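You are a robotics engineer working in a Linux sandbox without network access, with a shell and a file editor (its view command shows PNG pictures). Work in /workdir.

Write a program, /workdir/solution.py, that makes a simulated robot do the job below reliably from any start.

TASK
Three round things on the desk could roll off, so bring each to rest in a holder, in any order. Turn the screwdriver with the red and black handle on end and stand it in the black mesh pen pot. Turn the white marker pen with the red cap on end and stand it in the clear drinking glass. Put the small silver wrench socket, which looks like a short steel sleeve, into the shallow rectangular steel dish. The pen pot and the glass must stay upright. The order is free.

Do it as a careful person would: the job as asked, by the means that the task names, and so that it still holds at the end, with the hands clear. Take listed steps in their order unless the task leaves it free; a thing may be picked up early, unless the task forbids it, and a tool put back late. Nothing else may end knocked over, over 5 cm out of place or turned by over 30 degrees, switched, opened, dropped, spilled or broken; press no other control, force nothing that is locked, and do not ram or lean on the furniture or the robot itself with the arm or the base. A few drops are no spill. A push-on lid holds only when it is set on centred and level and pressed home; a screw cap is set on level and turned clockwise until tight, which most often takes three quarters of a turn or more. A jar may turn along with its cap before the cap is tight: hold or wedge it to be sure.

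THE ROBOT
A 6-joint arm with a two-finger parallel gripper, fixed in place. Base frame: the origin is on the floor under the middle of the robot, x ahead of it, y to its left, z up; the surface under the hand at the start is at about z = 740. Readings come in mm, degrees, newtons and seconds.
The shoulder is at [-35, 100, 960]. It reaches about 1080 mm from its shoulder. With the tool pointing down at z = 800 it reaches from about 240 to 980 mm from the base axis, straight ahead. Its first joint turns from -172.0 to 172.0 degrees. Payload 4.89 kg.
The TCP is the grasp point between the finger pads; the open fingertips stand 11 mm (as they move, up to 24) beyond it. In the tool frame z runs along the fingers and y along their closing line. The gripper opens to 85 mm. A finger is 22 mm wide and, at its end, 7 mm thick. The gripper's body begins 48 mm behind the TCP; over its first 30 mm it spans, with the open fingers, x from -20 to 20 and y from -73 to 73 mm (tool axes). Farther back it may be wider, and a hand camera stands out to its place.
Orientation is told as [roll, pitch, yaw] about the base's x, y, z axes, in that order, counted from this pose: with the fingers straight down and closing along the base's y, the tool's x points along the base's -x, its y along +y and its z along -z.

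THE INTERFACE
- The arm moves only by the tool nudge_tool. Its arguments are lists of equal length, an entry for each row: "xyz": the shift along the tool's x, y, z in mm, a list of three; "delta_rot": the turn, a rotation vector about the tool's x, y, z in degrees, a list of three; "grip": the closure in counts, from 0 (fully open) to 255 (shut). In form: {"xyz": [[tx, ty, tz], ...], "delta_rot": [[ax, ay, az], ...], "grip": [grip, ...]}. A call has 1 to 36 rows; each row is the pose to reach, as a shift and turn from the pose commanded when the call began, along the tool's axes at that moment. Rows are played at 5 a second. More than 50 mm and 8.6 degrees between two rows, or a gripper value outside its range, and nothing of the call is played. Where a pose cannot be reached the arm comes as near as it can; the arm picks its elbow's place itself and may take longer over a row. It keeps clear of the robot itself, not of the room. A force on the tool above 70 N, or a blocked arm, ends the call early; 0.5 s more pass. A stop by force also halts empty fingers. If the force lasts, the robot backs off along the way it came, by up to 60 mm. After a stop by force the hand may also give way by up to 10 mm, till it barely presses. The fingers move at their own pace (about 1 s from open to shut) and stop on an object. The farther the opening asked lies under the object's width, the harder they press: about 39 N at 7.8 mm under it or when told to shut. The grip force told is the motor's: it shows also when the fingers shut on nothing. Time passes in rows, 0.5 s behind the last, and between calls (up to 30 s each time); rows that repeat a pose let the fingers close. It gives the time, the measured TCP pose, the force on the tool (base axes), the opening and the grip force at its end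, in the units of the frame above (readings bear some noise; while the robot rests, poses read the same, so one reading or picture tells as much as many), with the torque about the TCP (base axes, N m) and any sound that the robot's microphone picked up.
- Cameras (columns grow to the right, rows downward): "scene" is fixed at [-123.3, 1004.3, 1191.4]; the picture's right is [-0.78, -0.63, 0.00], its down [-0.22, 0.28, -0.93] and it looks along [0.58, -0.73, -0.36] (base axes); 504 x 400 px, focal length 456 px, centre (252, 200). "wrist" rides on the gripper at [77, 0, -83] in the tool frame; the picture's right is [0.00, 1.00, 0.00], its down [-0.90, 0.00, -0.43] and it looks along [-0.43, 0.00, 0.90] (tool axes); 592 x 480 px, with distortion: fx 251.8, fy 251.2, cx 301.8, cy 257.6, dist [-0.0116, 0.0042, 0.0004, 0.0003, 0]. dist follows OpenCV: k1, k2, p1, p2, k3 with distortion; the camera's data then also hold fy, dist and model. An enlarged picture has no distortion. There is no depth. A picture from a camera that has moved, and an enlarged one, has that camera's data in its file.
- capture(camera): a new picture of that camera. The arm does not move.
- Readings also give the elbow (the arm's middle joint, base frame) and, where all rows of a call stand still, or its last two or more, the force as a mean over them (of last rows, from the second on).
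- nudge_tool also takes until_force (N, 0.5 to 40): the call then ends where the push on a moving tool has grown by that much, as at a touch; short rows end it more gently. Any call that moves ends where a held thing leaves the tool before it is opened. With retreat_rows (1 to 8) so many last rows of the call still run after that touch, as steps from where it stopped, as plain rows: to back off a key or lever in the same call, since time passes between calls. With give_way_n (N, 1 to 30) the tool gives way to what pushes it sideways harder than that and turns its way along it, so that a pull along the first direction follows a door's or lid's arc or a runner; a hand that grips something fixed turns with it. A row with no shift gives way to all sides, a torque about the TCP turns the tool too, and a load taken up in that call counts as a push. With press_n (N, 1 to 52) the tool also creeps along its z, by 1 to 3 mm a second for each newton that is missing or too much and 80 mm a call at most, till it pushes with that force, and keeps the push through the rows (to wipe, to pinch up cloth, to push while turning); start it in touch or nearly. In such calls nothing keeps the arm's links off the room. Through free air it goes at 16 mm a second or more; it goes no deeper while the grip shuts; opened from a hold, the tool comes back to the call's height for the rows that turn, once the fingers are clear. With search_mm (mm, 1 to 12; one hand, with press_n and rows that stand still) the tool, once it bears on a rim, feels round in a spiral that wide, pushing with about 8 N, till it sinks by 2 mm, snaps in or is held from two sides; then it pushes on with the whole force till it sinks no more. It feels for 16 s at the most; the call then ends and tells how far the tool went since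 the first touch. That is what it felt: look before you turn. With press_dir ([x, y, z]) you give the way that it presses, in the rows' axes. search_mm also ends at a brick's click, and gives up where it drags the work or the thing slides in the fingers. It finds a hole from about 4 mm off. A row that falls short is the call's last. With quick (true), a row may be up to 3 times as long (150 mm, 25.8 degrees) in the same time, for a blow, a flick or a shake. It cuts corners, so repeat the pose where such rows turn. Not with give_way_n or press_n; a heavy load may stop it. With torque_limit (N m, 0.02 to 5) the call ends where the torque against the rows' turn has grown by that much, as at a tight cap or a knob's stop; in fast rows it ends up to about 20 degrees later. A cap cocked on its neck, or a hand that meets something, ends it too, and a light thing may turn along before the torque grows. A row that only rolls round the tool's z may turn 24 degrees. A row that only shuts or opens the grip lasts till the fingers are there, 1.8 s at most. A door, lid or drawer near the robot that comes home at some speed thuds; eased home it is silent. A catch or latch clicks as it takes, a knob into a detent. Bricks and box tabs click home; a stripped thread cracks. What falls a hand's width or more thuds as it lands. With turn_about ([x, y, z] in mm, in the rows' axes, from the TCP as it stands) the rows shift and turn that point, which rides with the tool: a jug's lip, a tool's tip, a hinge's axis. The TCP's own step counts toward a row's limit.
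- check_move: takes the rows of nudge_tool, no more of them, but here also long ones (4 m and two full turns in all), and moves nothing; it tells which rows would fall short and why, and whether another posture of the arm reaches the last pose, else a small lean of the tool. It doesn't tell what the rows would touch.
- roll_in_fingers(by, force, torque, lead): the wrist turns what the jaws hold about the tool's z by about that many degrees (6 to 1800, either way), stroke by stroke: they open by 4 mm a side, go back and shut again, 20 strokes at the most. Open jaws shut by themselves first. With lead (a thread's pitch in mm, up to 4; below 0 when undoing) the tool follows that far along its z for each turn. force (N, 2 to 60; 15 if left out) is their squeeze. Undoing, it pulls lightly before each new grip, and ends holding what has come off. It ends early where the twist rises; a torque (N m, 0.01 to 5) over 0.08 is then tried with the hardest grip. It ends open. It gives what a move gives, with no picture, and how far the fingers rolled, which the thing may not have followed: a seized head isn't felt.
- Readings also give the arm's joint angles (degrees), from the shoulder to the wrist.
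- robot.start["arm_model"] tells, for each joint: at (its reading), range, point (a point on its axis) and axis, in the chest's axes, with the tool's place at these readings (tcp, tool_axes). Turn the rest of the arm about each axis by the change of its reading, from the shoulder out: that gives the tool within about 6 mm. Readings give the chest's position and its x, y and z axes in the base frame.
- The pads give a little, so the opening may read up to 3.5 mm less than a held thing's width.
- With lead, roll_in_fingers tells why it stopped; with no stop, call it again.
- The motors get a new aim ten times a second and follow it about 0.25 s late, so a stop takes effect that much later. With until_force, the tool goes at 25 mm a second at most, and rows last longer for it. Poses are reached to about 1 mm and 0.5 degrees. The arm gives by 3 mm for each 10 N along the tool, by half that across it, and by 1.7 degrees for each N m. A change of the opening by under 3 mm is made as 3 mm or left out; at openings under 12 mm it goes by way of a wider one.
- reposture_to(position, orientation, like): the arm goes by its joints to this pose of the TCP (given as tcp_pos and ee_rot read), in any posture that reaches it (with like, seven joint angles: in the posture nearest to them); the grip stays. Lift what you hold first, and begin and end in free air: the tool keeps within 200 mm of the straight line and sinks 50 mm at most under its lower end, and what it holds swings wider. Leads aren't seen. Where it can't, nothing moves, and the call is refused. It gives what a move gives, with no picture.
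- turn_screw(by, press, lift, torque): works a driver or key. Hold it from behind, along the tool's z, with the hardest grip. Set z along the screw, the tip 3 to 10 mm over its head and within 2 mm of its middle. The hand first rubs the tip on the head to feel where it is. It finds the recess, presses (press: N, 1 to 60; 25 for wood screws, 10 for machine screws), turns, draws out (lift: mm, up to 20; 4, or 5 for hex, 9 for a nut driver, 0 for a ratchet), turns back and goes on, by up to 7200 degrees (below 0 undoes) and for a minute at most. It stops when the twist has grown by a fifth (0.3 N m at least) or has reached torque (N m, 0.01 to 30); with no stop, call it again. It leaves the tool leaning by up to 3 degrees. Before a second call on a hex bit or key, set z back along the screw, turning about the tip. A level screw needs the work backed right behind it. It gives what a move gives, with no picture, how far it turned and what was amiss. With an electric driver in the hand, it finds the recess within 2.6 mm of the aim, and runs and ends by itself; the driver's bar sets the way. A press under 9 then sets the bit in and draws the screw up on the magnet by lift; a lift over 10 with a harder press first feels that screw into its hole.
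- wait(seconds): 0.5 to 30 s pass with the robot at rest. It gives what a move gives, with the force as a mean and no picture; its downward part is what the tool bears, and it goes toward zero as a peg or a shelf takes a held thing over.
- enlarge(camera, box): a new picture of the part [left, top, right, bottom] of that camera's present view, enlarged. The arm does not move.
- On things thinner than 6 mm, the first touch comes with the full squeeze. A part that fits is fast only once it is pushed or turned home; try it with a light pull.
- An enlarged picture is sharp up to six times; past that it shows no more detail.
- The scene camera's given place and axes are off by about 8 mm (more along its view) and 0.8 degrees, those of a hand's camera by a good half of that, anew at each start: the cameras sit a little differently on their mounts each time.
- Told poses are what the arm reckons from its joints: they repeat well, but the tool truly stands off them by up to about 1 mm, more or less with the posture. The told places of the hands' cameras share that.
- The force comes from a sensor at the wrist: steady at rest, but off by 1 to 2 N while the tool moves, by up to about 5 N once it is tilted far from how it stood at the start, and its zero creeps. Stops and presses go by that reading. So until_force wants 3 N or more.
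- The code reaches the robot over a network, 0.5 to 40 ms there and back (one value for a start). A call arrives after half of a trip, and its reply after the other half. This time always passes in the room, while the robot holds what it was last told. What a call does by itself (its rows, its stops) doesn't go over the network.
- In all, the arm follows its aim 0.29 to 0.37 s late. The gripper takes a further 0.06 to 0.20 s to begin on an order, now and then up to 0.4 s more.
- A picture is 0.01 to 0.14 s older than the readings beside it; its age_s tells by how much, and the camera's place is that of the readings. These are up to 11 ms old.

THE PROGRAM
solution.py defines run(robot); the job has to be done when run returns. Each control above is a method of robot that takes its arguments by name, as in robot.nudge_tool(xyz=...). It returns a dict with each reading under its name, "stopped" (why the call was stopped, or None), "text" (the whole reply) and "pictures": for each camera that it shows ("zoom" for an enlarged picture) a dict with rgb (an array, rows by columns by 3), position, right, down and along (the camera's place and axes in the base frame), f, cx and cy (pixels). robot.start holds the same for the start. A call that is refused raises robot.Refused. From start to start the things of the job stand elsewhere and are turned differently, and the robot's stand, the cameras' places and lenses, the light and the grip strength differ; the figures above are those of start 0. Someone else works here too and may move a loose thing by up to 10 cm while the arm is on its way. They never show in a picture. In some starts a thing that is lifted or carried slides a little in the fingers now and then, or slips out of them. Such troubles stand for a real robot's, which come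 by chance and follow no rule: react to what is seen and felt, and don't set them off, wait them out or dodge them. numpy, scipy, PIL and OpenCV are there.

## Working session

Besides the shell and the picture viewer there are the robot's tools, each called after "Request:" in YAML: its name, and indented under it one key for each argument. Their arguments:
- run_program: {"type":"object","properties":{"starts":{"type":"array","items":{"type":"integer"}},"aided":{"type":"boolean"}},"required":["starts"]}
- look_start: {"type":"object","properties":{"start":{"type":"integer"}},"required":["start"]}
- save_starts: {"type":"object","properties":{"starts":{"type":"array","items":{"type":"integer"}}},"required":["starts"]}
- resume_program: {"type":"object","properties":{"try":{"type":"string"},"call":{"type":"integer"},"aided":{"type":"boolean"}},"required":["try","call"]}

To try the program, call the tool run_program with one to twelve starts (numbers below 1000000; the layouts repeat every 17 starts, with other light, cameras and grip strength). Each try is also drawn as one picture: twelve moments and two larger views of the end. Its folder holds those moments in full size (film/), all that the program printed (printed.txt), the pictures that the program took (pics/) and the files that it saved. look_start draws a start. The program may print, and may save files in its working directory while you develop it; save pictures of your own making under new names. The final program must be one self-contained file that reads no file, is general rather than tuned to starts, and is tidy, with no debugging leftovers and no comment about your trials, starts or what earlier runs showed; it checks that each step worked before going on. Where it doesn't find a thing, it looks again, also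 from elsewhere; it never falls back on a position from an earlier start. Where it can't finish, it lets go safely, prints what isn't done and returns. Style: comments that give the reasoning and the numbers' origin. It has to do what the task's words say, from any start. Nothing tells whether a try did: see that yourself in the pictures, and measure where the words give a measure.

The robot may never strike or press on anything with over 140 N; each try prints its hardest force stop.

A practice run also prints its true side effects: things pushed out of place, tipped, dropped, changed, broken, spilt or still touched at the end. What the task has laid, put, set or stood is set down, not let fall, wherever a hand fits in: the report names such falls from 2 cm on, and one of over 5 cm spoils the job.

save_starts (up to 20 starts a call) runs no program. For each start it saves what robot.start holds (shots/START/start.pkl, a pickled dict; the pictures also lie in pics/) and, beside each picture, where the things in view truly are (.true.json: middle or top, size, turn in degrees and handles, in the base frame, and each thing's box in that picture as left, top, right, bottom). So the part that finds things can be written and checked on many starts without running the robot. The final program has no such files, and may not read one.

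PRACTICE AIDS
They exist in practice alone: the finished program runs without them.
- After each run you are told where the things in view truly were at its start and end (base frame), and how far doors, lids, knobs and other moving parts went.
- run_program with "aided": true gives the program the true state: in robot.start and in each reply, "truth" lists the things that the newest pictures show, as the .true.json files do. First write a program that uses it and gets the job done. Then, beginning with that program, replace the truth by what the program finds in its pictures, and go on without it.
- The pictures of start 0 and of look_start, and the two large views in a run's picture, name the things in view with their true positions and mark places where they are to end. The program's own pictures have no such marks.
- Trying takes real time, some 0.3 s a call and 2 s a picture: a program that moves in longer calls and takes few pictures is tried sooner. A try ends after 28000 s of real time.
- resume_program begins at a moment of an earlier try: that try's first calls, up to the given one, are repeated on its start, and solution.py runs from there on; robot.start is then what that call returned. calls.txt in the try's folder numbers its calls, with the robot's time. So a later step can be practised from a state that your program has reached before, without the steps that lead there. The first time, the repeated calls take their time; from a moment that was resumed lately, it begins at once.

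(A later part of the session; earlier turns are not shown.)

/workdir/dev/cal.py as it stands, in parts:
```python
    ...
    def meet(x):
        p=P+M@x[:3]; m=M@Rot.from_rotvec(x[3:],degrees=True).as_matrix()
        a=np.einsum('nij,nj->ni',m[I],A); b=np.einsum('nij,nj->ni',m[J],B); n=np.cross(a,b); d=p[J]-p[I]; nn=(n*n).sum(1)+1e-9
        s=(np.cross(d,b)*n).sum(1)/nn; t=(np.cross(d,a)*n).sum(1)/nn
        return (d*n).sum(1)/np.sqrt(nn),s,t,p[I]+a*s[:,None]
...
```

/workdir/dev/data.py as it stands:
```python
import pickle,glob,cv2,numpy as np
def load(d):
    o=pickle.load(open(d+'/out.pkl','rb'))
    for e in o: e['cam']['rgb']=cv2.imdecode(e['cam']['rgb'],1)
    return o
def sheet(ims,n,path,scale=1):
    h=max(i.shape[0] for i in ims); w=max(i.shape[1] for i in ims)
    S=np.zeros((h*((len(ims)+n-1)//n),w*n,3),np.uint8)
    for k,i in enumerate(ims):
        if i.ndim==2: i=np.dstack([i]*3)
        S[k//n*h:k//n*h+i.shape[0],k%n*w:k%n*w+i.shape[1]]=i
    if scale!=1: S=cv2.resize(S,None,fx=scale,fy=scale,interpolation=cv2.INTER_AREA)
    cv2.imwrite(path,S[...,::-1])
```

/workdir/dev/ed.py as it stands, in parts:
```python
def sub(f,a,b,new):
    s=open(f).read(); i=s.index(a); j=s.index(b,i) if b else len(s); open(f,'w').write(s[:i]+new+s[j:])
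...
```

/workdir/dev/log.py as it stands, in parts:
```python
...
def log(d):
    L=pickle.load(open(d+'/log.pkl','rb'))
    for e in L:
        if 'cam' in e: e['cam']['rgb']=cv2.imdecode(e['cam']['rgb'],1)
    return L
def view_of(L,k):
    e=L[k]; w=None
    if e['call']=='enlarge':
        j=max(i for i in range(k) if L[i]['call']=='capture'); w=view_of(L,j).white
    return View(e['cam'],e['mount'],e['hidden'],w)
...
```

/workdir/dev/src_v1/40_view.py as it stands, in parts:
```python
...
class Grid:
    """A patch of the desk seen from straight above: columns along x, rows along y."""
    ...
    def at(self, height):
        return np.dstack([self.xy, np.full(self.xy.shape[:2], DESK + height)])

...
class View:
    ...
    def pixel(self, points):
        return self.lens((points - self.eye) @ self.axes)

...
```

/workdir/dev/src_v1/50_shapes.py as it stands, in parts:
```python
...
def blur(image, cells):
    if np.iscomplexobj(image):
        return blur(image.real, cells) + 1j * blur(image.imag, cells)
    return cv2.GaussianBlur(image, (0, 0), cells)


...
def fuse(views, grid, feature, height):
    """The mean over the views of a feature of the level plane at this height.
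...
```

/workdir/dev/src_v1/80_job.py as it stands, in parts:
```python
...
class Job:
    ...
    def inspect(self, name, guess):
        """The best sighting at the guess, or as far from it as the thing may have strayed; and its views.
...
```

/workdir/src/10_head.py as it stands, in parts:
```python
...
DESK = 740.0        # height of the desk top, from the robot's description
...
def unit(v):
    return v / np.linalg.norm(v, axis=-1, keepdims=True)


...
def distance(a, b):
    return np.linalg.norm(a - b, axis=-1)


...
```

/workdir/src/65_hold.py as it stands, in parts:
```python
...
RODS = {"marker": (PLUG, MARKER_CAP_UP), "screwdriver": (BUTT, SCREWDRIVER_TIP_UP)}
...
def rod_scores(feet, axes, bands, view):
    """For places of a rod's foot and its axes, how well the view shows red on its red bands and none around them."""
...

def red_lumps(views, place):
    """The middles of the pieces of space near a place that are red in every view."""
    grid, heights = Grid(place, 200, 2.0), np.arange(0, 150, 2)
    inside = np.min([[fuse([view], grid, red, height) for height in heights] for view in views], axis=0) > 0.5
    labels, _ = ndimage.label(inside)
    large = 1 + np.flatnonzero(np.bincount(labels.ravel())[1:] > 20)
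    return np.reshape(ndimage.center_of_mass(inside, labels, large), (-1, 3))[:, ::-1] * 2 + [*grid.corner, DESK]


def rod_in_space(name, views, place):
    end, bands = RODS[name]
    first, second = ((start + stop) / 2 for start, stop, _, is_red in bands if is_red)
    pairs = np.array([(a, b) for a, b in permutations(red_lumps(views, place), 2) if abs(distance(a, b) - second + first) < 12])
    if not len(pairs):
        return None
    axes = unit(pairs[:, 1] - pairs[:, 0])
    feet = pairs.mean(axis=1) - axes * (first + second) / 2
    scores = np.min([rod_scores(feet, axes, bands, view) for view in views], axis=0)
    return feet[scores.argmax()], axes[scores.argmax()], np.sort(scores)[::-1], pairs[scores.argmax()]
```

View /workdir/dev/out.png

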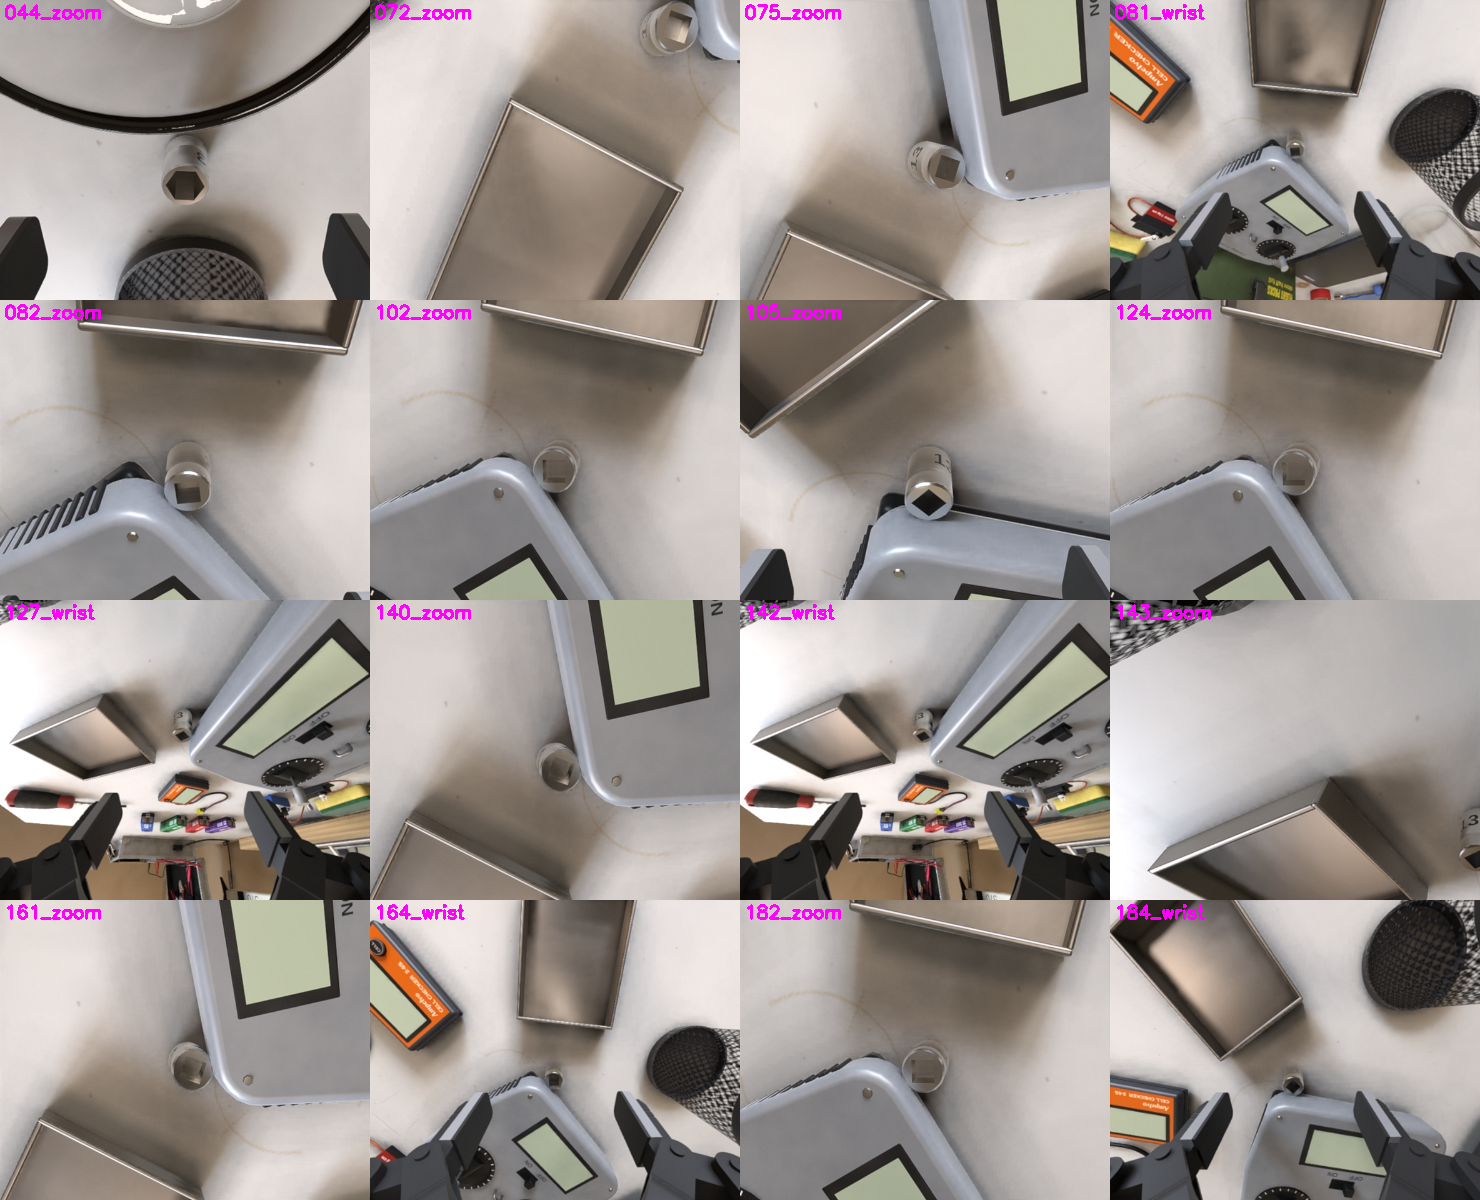

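```bash
cd /workdir
cat dev/common.py; cat dev/ed.py; cat dev/odd.sh; python - <<'E'
import json,glob
f=sorted(glob.glob('shots/0/pics/*scene*.true.json'))[0]
d=json.load(open(f))
print(type(d))
for t in (d if isinstance(d,list) else d.get('things',d)): print({k:v for k,v in t.items() if k not in('box','handles')})
E
```

```text
import sys,time,glob,pickle; sys.path.insert(0,'dev')
from data import load,sheet
exec(''.join(open(f).read() for f in sorted(glob.glob('src/*.py'))))
def balls_of(e):
    b=hand_balls(e['w']); b[:,:3]=e['p']+b[:,:3]@e['R'].T; return b
def views_of(o,mount,tags=('start','survey')): return [View(e['cam'],mount,balls_of(e)) for e in o if e['tag'] in tags]
def u8(a): return (np.clip(a,0,1)*255).astype(np.uint8)
DIRS=sorted(glob.glob('runs/00[78]_start*'))
NAMES={'marker':'marker pen','screwdriver':'cross screwdriver','pot':'pen pot','glass':'tumbler','dish':'steel parts dish','socket':'socket'}
def truth_upto(o,k): return {t['name']:t for e in o[:k+1] for t in e['truth']}
def search(shapes,views,place,reach):
    d=Desk.__new__(Desk); d.holds=lambda s,xy:np.ones(xy.shape[:-1],bool); return d.search(shapes,views,place,reach)
def sub(f,a,b,new):
    s=open(f).read(); i=s.index(a); j=s.index(b,i) if b else len(s); open(f,'w').write(s[:i]+new+s[j:])
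def rep(f,a,b):
    s=open(f).read(); assert a in s,a; open(f,'w').write(s.replace(a,b))
#!/bin/bash
# only the unusual notes
for d in "$@"; do echo -n "== ${d#runs/}: "; python - $d <<'P'
import sys,re
out=[]
for l in open(sys.argv[1]+'/notes.txt').read().split('\n'):
    odd='!' in l and not l.split('] ')[1].startswith(('put !a move','lay_down !a move')) or 'MISSED' in l or ('stop in' in l and 'force on the tool changed' not in l) or ('stow' in l and 'None' not in l) or 'lay_down' in l and '!' not in l
    m=re.search(r'inspect \w+ ([\d.]+)( e(\d+))?',l); odd|=bool(m and(float(m[1])<1.08 or m[3] and int(m[3])>4))
    m=re.search(r'check_hold ([\d.]+) d(\d+)',l); odd|=bool(m and(0<float(m[1])<.8 or int(m[2])>6))
    m=re.search(r'misses \w+ ([\d.]+)( e(\d+))?',l); odd|=bool(m and(float(m[1])<.8 or m[3] and int(m[3])>6))
    m=re.search(r'left ([\d.]+)',l); odd|=bool(m and not 9<float(m[1])<19)
    m=re.match(r'red ([\d.]+)',l); odd|=bool(m and .2<float(m[1])<.7)
    m=re.match(r'flo ([\d.]+)',l); odd|=bool(m and 50<float(m[1])<130)
    if odd: out.append(re.sub(r'stop in \[.*?\]: ','',re.sub(r'stopped in row \d+: the held thing left.*','SLIP',l)).replace('screwdriver','scr')[:100])
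print('; '.join(out))
P
done
<class 'dict'>
{'name': 'cross screwdriver', 'centre': [842.0, 315.0, 755.0], 'size': [204.0, 34.0, 31.0], 'yaw': -23.0, 'tilt': 0, 'foot_top_z': [740.0, 771.0]}
{'name': 'pen pot', 'centre': [553.0, 386.0, 789.0], 'size': [80.0, 80.0, 98.0], 'yaw': -15.0, 'tilt': 0, 'foot_top_z': [740.0, 838.0]}
{'name': 'marker pen', 'centre': [298.0, 610.0, 749.0], 'size': [135.0, 20.0, 18.0], 'yaw': 143.0, 'tilt': 0, 'foot_top_z': [740.0, 758.0]}
{'name': 'tumbler', 'centre': [470.0, 472.0, 786.0], 'size': [80.0, 78.0, 92.0], 'yaw': -144.0, 'tilt': 0, 'foot_top_z': [740.0, 832.0]}
{'name': 'socket', 'centre': [794.0, 193.0, 754.0], 'size': [19.0, 18.0, 28.0], 'yaw': -18.0, 'tilt': 0, 'foot_top_z': [740.0, 768.0]}
{'name': 'steel parts dish', 'centre': [964.0, 168.0, 750.0], 'size': [120.0, 90.0, 20.0], 'yaw': -150.0, 'tilt': 0, 'foot_top_z': [740.0, 760.0]}
{'name': 'kitchen scale tare button', 'centre': [597.0, 646.0, 759.0], 'moves': 'slides', 'axis': [0.0, 0.0, -1.0], 'now': -0.0, 'shut_open': [0.0, 2.0]}
```

```bash
cd /workdir; cat > dev/tmp1.py <<'E'
exec(open('dev/log.py').read())
import json
seen={}
for f in glob.glob('shots/*/pics/*.true.json'):
    d=json.load(open(f)); d=d.get('things',d) if isinstance(d,dict) else d
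    for t in d:
        if 'size' in t: seen.setdefault(t['name'],{k:v for k,v in t.items() if k not in('box','handles')})
for v in seen.values(): print(v)
for d in sorted(glob.glob('runs/022_*')):
    L=pickle.load(open(d+'/log.pkl','rb')); S=[]
    for e in L:
        if e['call']=='enlarge' and 'inspect(screwdriver)' in e['stack']:
            t=e['truth']['screwdriver']; s=(t['centre'],t['yaw'],t['tilt'],t['foot_top_z'])
            if s not in S: S.append(s)
    print(d,S)
E
python dev/tmp1.py
```

```text
{'name': 'cross screwdriver', 'centre': [557.0, 283.0, 755.0], 'size': [204.0, 34.0, 31.0], 'yaw': -136.0, 'tilt': 0, 'foot_top_z': [740.0, 771.0]}
{'name': 'pen pot', 'centre': [514.0, 419.0, 789.0], 'size': [80.0, 80.0, 98.0], 'yaw': -56.0, 'tilt': 0, 'foot_top_z': [740.0, 838.0]}
{'name': 'marker pen', 'centre': [252.0, 645.0, 749.0], 'size': [135.0, 20.0, 18.0], 'yaw': 104.0, 'tilt': 0, 'foot_top_z': [740.0, 758.0]}
{'name': 'tumbler', 'centre': [394.0, 578.0, 786.0], 'size': [80.0, 78.0, 92.0], 'yaw': -10.0, 'tilt': 0, 'foot_top_z': [740.0, 832.0]}
{'name': 'socket', 'centre': [387.0, 328.0, 754.0], 'size': [19.0, 18.0, 28.0], 'yaw': 40.0, 'tilt': 0, 'foot_top_z': [740.0, 768.0]}
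{'name': 'steel parts dish', 'centre': [761.0, 95.0, 750.0], 'size': [120.0, 90.0, 20.0], 'yaw': 145.0, 'tilt': 0, 'foot_top_z': [740.0, 760.0]}
{'name': 'cell checker', 'centre': [841.0, 332.0, 749.0], 'size': [90.0, 62.0, 19.0], 'yaw': -45.0, 'tilt': 0, 'foot_top_z': [740.0, 759.0]}
{'name': 'radio transmitter', 'centre': [731.0, 519.0, 768.0], 'size': [180.0, 223.0, 55.0], 'yaw': -45.0, 'tilt': 0, 'foot_top_z': [740.0, 795.0]}
{'name': 'kitchen scale', 'centre': [548.0, 675.0, 749.0], 'size': [170.0, 220.0, 18.0], 'yaw': -45.0, 'tilt': 0, 'foot_top_z': [740.0, 758.0]}
runs/022_start0 [([842.0, 315.0, 755.0], -23.0, 0, [740.0, 771.0]), ([651.0, 468.0, 755.0], 94.0, 0, [740.0, 771.0]), ([582.0, 502.0, 755.0], 121.0, 0, [740.0, 771.0])]
runs/022_start1 [([902.0, 250.0, 755.0], -49.0, 0, [740.0, 771.0]), ([829.0, 385.0, 763.0], 32.0, 7, [736.0, 791.0]), ([807.0, 347.0, 755.0], 123.0, 0, [740.0, 771.0]), ([799.0, 355.0, 755.0], 123.0, 22, [734.0, 776.0])]
runs/022_start2 [([785.0, 247.0, 755.0], -69.0, 0, [740.0, 771.0]), ([731.0, 245.0, 755.0], -77.0, 0, [740.0, 771.0]), ([661.0, 472.0, 755.0], -45.0, 22, [734.0, 776.0])]
runs/022_start3 [([557.0, 283.0, 755.0], -136.0, 0, [740.0, 771.0]), ([611.0, 347.0, 773.0], -123.0, 18, [733.0, 813.0]), ([612.0, 384.0, 780.0], -123.0, 31, [730.0, 830.0]), ([616.0, 382.0, 780.0], -119.0, 32, [730.0, 831.0]), ([621.0, 380.0, 780.0], -114.0, 34, [730.0, 831.0]), ([626.0, 379.0, 780.0], -110.0, 35, [729.0, 831.0]), ([630.0, 378.0, 780.0], -106.0, 37, [729.0, 832.0]), ([630.0, 377.0, 780.0], -106.0, 37, [729.0, 832.0]), ([630.0, 377.0, 780.0], -107.0, 36, [729.0, 832.0]), ([626.0, 378.0, 777.0], -99.0, 81, [726.0, 829.0]), ([619.0, 380.0, 771.0], -95.0, 126, [715.0, 827.0]), ([619.0, 380.0, 771.0], -95.0, 125, [715.0, 827.0])]
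runs/022_start4 [([877.0, 143.0, 755.0], 154.0, 0, [740.0, 771.0]), ([726.0, 373.0, 798.0], 37.0, 143, [732.0, 864.0])]
runs/022_start5 [([619.0, 236.0, 755.0], -137.0, 0, [740.0, 771.0]), ([555.0, 406.0, 840.0], -92.0, 76, [736.0, 943.0])]
runs/022_start6 [([753.0, 258.0, 755.0], -75.0, 0, [740.0, 771.0]), ([612.0, 197.0, 766.0], -91.0, 37, [731.0, 800.0]), ([696.0, 261.0, 756.0], -29.0, 43, [730.0, 781.0]), ([705.0, 287.0, 755.0], -74.0, 22, [734.0, 776.0]), ([642.0, 235.0, 752.0], -58.0, 101, [726.0, 779.0]), ([700.0, 296.0, 756.0], -39.0, 43, [730.0, 781.0])]
runs/022_start7 [([886.0, 178.0, 755.0], 46.0, 0, [740.0, 771.0]), ([827.0, 262.0, 752.0], 46.0, 101, [726.0, 779.0]), ([773.0, 429.0, 769.0], 42.0, 11, [735.0, 803.0]), ([898.0, 269.0, 755.0], 129.0, 22, [734.0, 776.0])]
```

```bash
cd /workdir; python - <<'E'
exec(open('dev/ed.py').read())
sub('src/65_hold.py','def red_lumps(',None,'''def red_lumps(views, place):
    """The middles of red things near a place: where the rays to them from two views meet."""
    grid, rays = Grid(place, 200, 1.0), []
    for view in views:
        labels, _ = ndimage.label(blur(fuse([view], grid, red, 20), 1.5) > 0.4)
        large = 1 + np.flatnonzero(np.bincount(labels.ravel())[1:] > 60)
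        rays.append([grid.at(20)[labels == label].mean(axis=0) - view.eye for label in large])
    lumps = []
    for a, b in product(*rays):
        (s, t), *_ = np.linalg.lstsq(np.column_stack([a, -b]), views[1].eye - views[0].eye, rcond=None)
        here, there = views[0].eye + s * a, views[1].eye + t * b
        if distance(here, there) < 6 and DESK < here[2] < DESK + 150:
            lumps.append((here + there) / 2)
    return lumps


def rod_in_space(name, views, place):
    end, bands = RODS[name]
    first, second = ((start + stop) / 2 for start, stop, _, is_red in bands if is_red)
    pairs = np.array([(a, b) for a, b in permutations(red_lumps(views, place), 2) if abs(distance(a, b) - second + first) < 8])
    if not len(pairs):
        return None
    axes = unit(pairs[:, 1] - pairs[:, 0])
    feet = pairs.mean(axis=1) - axes * (first + second) / 2
    scores = np.min([rod_scores(feet, axes, bands, view) for view in views], axis=0)
    return feet[scores.argmax()], axes[scores.argmax()], np.sort(scores)[::-1], pairs[scores.argmax()]


''')
E
time python dev/r1.py
```

```text
marker 38 flat found 37 score [0.86 0.88 0.89 0.89 0.95] second 0.54
  along side z tilt h1 h2 d: mean [  0.2   1.    1.9   0.2  10.8  11.1 108.3] sd [1.1 1.  1.9 0.5 1.9 1.8 0.8] max [2.8 2.4 4.3 1.3 5.1 3.4 1.8]
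   ('6', 127) 109 748.0 False
screwdriver 55 flat found 28 score [0.75 0.76 0.78 0.79 0.87] second 0.8
  along side z tilt h1 h2 d: mean [-0.3 -0.4  1.5 -4.3 23.1 17.1 80.5] sd [1.3 2.2 2.9 0.9 2.7 2.4 0.9] max [2.7 4.5 7.6 2.  5.  4.7 1.6]
   ('1', 258) 64 763.0 (array([0.8, 0.8], dtype=float32), array([ 0., -0.,  3.,  4.]), array([19., 25.]))
   ('1', 264) 13 763.0 (array([0.89, 0.73], dtype=float32), array([-0.,  0.,  3.,  2.]), array([22., 26.]))
   ('3', 263) 10 755.0 (array([0.72, 0.6 ], dtype=float32), array([-106.,    1.,   12.,    7.]), array([15., 26.]))
   ('3', 289) 72 773.0 (array([0.85, 0.72], dtype=float32), array([  0.,   0.,   4., -16.]), array([63., 40.]))
   ('3', 295) 5 773.0 (array([0.91, 0.73], dtype=float32), array([ -3.,   2.,  -2., -16.]), array([58., 35.]))
   ('3', 322) 15 780.0 (array([0.81, 0.71], dtype=float32), array([ -0.,   1.,   3., -21.]), array([77., 48.]))
   ('3', 342) 35 780.0 (array([0.82, 0.73], dtype=float32), array([  0.,   2.,   4., -21.]), array([77., 48.]))
   ('3', 414) 18 780.0 (array([0.79, 0.74], dtype=float32), array([  0.,   1.,   4., -21.]), array([78., 48.]))
   ('3', 448) 16 780.0 (array([0.8 , 0.73], dtype=float32), array([  1.,   1.,   3., -21.]), array([77., 48.]))
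   ('3', 467) 17 780.0 (array([0.81, 0.73], dtype=float32), array([  1.,   2.,   4., -21.]), array([78., 48.]))
   ('3', 501) 21 780.0 (array([0.8 , 0.73], dtype=float32), array([  1.,   1.,   4., -22.]), array([79., 49.]))
   ('3', 551) 23 777.0 (array([0.81, 0.74], dtype=float32), array([  2.,   4.,   7., -20.]), array([76., 48.]))
   ('3', 570) 27 771.0 (array([0.81, 0.73], dtype=float32), array([  2.,   2.,   8., -19.]), array([69., 44.]))
   ('4', 256) 80 798.0 (array([0.71, 0.7 ], dtype=float32), array([-96.,   3., -46., -29.]), array([57., 18.]))
   ('4', 262) 19 798.0 (array([0.73, 0.59], dtype=float32), array([-97.,  -0., -48., -28.]), array([55., 16.]))
   ('4', 289) 333 798.0 False
   ('4', 295) 22 798.0 (array([0.73, 0.64], dtype=float32), array([-97.,  -1., -48., -28.]), array([55., 16.]))
   ('4', 301) 299 798.0 False
   ('4', 307) 200 798.0 False
   ('4', 313) 97 798.0 (array([0.88, 0.72], dtype=float32), array([-4., -1.,  8., 28.]), array([22., 60.]))
   ('4', 345) 20 798.0 (array([0.73, 0.63], dtype=float32), array([-97.,  -0., -48., -28.]), array([55., 16.]))
   ('4', 351) 7 798.0 (array([0.7 , 0.43], dtype=float32), array([-98.,   0., -42., -26.]), array([56., 21.]))
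   ('4', 357) 75 798.0 (array([0.73, 0.61], dtype=float32), array([-97.,  -1., -48., -28.]), array([55., 15.]))
   ('4', 506) 99 798.0 (array([0.88, 0.72], dtype=float32), array([-5., -1.,  9., 29.]), array([22., 61.]))
   ('5', 229) 53 840.0 False
   ('5', 235) 53 840.0 False
   ('5', 262) 481 840.0 False
   ('5', 268) 472 840.0 False
   ('5', 301) 488 840.0 False
   ('5', 369) 439 840.0 False
   ('6', 200) 155 766.0 False
   ('6', 206) 8 766.0 (array([0.81, 0.71], dtype=float32), array([-1., -1., -2.,  2.]), array([20., 23.]))
   ('7', 348) 121 769.0 (array([0.72, 0.52], dtype=float32), array([  4.,  -2.,  -4., -12.]), array([45., 27.]))
   ('7', 354) 19 769.0 (array([0.81, 0.72], dtype=float32), array([ -0.,  -2.,   2., -13.]), array([52., 34.]))
   ('7', 374) 8 769.0 (array([0.82, 0.8 ], dtype=float32), array([  0.,  -2.,  -3., -13.]), array([48., 29.]))
real	0m9.502s
user	0m16.326s
sys	0m1.117s
```

```bash
cd /workdir; python - <<'E'
exec(open('dev/ed.py').read())
sub('src/65_hold.py','def rod_in_space(',None,'''def rod_in_space(name, views, place):
    end, bands = RODS[name]
    first, second = ((start + stop) / 2 for start, stop, _, is_red in bands if is_red)
    steps, found = np.reshape(list(product((0, -1, 1), repeat=6)), (-1, 2, 3)), []
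    for pair in permutations(red_lumps(views, place), 2):
        if abs(distance(*pair) - (second - first)) < 8:
            for size in (4, 4, 2, 1):
                pairs = pair + size * steps
                axes = unit(pairs[:, 1] - pairs[:, 0])
                feet = pairs.mean(axis=1) - axes * (first + second) / 2
                scores = np.mean([rod_scores(feet, axes, bands, view) for view in views], axis=0)
                best = scores.argmax()
                pair = pairs[best]
            found.append((scores[best], feet[best], axes[best], pair))
    if not found: return None
    found.sort(key=lambda f: -f[0])
    return found[0][1], found[0][2], np.array([f[0] for f in found]), found[0][3]


''')
E
time python dev/r1.py | sed 's/array//g; s/, dtype=float32//'
```

```text
marker 38 flat found 37 score [0.94 0.95 0.95 0.96 0.98] second 0.58
  along side z tilt h1 h2 d: mean [ 0.000e+00  9.000e-01 -2.000e-01 -1.000e-01  9.000e+00  8.800e+00
  1.095e+02] sd [1.  0.8 1.2 0.7 1.4 0.9 8.7] max [ 2.2  2.   3.2  2.1  4.4  2.4 28.3]
   ('6', 127) 109 748.0 False
screwdriver 55 flat found 29 score [0.91 0.91 0.91 0.92 0.94] second 0.84
  along side z tilt h1 h2 d: mean [-1.2  0.1 -5.4 -7.3 21.1 10.8 83.8] sd [ 1.5  2.   3.3  2.3  2.7  2.8 11. ] max [ 3.   5.2  8.4  5.4  6.3  7.2 27.6]
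   ('1', 258) 64 763.0 (([0.91, 0.81]), ([-4., -1.,  2.,  2.]), ([21., 24.]))
   ('1', 264) 13 763.0 (([0.95, 0.81]), ([-0., -1., -6., -1.]), ([19., 18.]))
   ('3', 289) 72 773.0 (([0.94, 0.81]), ([ -3.,   1.,  -7., -20.]), ([57., 32.]))
   ('3', 295) 5 773.0 (([0.96, 0.8 ]), ([ -3.,   3.,  -5., -20.]), ([59., 33.]))
   ('3', 322) 15 780.0 (([0.92, 0.79]), ([ -3.,   1.,  -6., -22.]), ([70., 39.]))
   ('3', 342) 35 780.0 (([0.93, 0.8 ]), ([ -3.,   1.,  -5., -22.]), ([70., 39.]))
   ('3', 414) 18 780.0 (([0.93, 0.79]), ([ -3.,   1.,  -5., -22.]), ([73., 37.]))
   ('3', 448) 16 780.0 (([0.93, 0.79]), ([ -3.,   3.,  -7., -24.]), ([68., 42.]))
   ('3', 467) 17 780.0 (([0.94, 0.8 ]), ([ -3.,   5.,  -6., -24.]), ([69., 43.]))
   ('3', 501) 21 780.0 (([0.94, 0.8 ]), ([ -3.,   5.,  -6., -25.]), ([71., 41.]))
   ('3', 551) 23 777.0 (([0.94, 0.82]), ([ -2.,   5.,  -6., -26.]), ([68., 40.]))
   ('3', 570) 27 771.0 (([0.94, 0.82]), ([ -1.,   4.,  -3., -23.]), ([61., 36.]))
   ('4', 256) 80 798.0 (([0.95, 0.77]), ([ 1., -2., -0., 28.]), ([13., 54.]))
   ('4', 262) 19 798.0 (([0.95, 0.78]), ([ 2., -1., -1., 27.]), ([18., 48.]))
   ('4', 289) 333 798.0 False
   ('4', 295) 22 798.0 (([0.95, 0.78]), ([ 2., -1., -2., 26.]), ([14., 52.]))
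   ('4', 301) 299 798.0 False
   ('4', 307) 200 798.0 False
   ('4', 313) 97 798.0 (([0.95, 0.79]), ([-1., -0.,  1., 27.]), ([17., 54.]))
   ('4', 345) 20 798.0 (([0.95, 0.77]), ([ 2., -2., -1., 27.]), ([11., 56.]))
   ('4', 351) 7 798.0 (([0.95, 0.76]), ([ 2., -2., -3., 26.]), ([10., 53.]))
   ('4', 357) 75 798.0 (([0.95, 0.78]), ([ 2.,  1., -1., 27.]), ([14., 52.]))
   ('4', 506) 99 798.0 (([0.95, 0.8 ]), ([-1., -2.,  2., 28.]), ([17., 54.]))
   ('5', 229) 53 840.0 False
   ('5', 235) 53 840.0 False
   ('5', 262) 481 840.0 False
   ('5', 268) 472 840.0 False
   ('5', 301) 488 840.0 False
   ('5', 369) 439 840.0 False
   ('6', 200) 155 766.0 False
   ('6', 206) 8 766.0 (([0.96, 0.78]), ([ 3., -2., -1.,  3.]), ([20., 24.]))
   ('7', 348) 121 769.0 (([0.91, 0.83]), ([ -0.,  -2., -11., -16.]), ([46., 20.]))
   ('7', 354) 19 769.0 (([0.93, 0.8 ]), ([ -5.,  -2.,  -5., -20.]), ([57., 28.]))
   ('7', 374) 8 769.0 (([0.91, 0.82]), ([ -4.,  -2.,  -7., -18.]), ([51., 26.]))
real	0m25.456s
user	0m43.736s
sys	0m3.197s
```

```bash
cd /workdir; python - <<'E'
exec(open('dev/ed.py').read())
sub('src/65_hold.py','def rod_in_space(',None,'''def rod_in_space(name, views, place):
    end, bands = RODS[name]
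    first, second = ((start + stop) / 2 for start, stop, _, is_red in bands if is_red)
    steps, found = np.reshape(list(product((0, -4, 4), repeat=6)), (-1, 2, 3)), []
    for pair in permutations(red_lumps(views, place), 2):
        if abs(distance(*pair) - (second - first)) < 8:
            pairs = pair + steps
            axes = unit(pairs[:, 1] - pairs[:, 0])
            feet = pairs.mean(axis=1) - axes * (first + second) / 2
            scores = np.mean([rod_scores(feet, axes, bands, view) for view in views], axis=0)
            found.append((scores.max(), feet[0], axes[0], np.array(pair)))
    if not found: return None
    found.sort(key=lambda f: -f[0])
    return found[0][1], found[0][2], np.array([f[0] for f in found]), found[0][3]


''')
E
time python dev/r1.py | sed 's/array//g; s/, dtype=float32//'
```

```text
marker 38 flat found 37 score [0.93 0.95 0.95 0.95 0.97] second 0.58
  along side z tilt h1 h2 d: mean [  0.2   1.    1.9   0.2  10.8  11.1 108.3] sd [1.1 1.  1.9 0.5 1.9 1.8 0.8] max [2.8 2.4 4.3 1.3 5.1 3.4 1.8]
   ('6', 127) 109 748.0 False
screwdriver 55 flat found 29 score [0.9  0.9  0.9  0.91 0.93] second 0.83
  along side z tilt h1 h2 d: mean [-0.3 -0.3  1.4 -4.4 23.2 17.1 80.5] sd [1.3 2.2 2.9 1.1 2.7 2.4 0.9] max [2.8 4.6 7.7 3.1 5.1 4.8 1.6]
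   ('1', 258) 64 763.0 (([0.91, 0.81]), ([ 0., -0.,  3.,  4.]), ([19., 25.]))
   ('1', 264) 13 763.0 (([0.94, 0.78]), ([-0.,  0.,  3.,  2.]), ([22., 26.]))
   ('3', 289) 72 773.0 (([0.92, 0.79]), ([  0.,   0.,   4., -16.]), ([63., 40.]))
   ('3', 295) 5 773.0 (([0.95, 0.78]), ([ -3.,   2.,  -2., -16.]), ([58., 35.]))
   ('3', 322) 15 780.0 (([0.89, 0.76]), ([ -0.,   1.,   3., -21.]), ([77., 48.]))
   ('3', 342) 35 780.0 (([0.89, 0.77]), ([  0.,   2.,   4., -21.]), ([77., 48.]))
   ('3', 414) 18 780.0 (([0.89, 0.77]), ([  0.,   1.,   4., -21.]), ([78., 48.]))
   ('3', 448) 16 780.0 (([0.91, 0.77]), ([  1.,   1.,   3., -21.]), ([77., 48.]))
   ('3', 467) 17 780.0 (([0.91, 0.78]), ([  1.,   2.,   4., -21.]), ([78., 48.]))
   ('3', 501) 21 780.0 (([0.9 , 0.78]), ([  1.,   1.,   4., -22.]), ([79., 49.]))
   ('3', 551) 23 777.0 (([0.91, 0.8 ]), ([  2.,   4.,   7., -20.]), ([76., 48.]))
   ('3', 570) 27 771.0 (([0.91, 0.8 ]), ([  2.,   2.,   8., -19.]), ([69., 44.]))
   ('4', 256) 80 798.0 (([0.94, 0.75]), ([-3.,  0.,  4., 29.]), ([18., 57.]))
   ('4', 262) 19 798.0 (([0.94, 0.76]), ([-4., -1.,  3., 28.]), ([16., 55.]))
   ('4', 289) 333 798.0 False
   ('4', 295) 22 798.0 (([0.94, 0.77]), ([-4., -1.,  2., 28.]), ([16., 55.]))
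   ('4', 301) 299 798.0 False
   ('4', 307) 200 798.0 False
   ('4', 313) 97 798.0 (([0.94, 0.77]), ([-4., -1.,  8., 28.]), ([22., 60.]))
   ('4', 345) 20 798.0 (([0.94, 0.76]), ([-4., -1.,  2., 28.]), ([16., 55.]))
   ('4', 351) 7 798.0 (([0.93, 0.74]), ([-3., -1.,  4., 26.]), ([21., 56.]))
   ('4', 357) 75 798.0 (([0.95, 0.77]), ([-4., -1.,  3., 28.]), ([15., 55.]))
   ('4', 506) 99 798.0 (([0.94, 0.77]), ([-5., -1.,  9., 29.]), ([22., 61.]))
   ('5', 229) 53 840.0 False
   ('5', 235) 53 840.0 False
   ('5', 262) 481 840.0 False
   ('5', 268) 472 840.0 False
   ('5', 301) 488 840.0 False
   ('5', 369) 439 840.0 False
   ('6', 200) 155 766.0 False
   ('6', 206) 8 766.0 (([0.96, 0.76]), ([-1., -1., -2.,  2.]), ([20., 23.]))
   ('7', 348) 121 769.0 (([0.9, 0.8]), ([  4.,  -2.,  -4., -12.]), ([45., 27.]))
   ('7', 354) 19 769.0 (([0.93, 0.79]), ([ -0.,  -2.,   2., -13.]), ([52., 34.]))
   ('7', 374) 8 769.0 (([0.91, 0.82]), ([  0.,  -2.,  -3., -13.]), ([48., 29.]))
real	0m14.357s
user	0m24.807s
sys	0m1.799s
```

```bash
cd /workdir; cat > dev/tmp1.py <<'E'
exec(open('dev/log.py').read())
L=log('runs/022_start5')
ks=[k for k,e in enumerate(L) if e['call']=='capture' and 'inspect(screwdriver)' in e['stack']][2:6]
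ims=[]
for a,b in zip(ks[0::2],ks[1::2]):
    W=[view_of(L,a),view_of(L,b)]; c=np.array([555,406,740.]); print(a,b,[np.round(l-[0,0,740]) for l in red_lumps(W,c)])
    for v,k in zip(W,(a,b)):
        p=v.pixel(c+[0,20,60]).astype(int); im=L[k]['cam']['rgb'][max(0,p[1]-80):p[1]+80,max(0,p[0]-80):p[0]+80]; ims.append(cv2.resize(im,(400,400),interpolation=cv2.INTER_CUBIC))
cv2.imwrite('dev/out.png',np.hstack(ims)[...,::-1])
E
python dev/tmp1.py
```

```text
226 229 [array([556., 409.,  87.])]
232 235 [array([557., 409.,  88.])]
```

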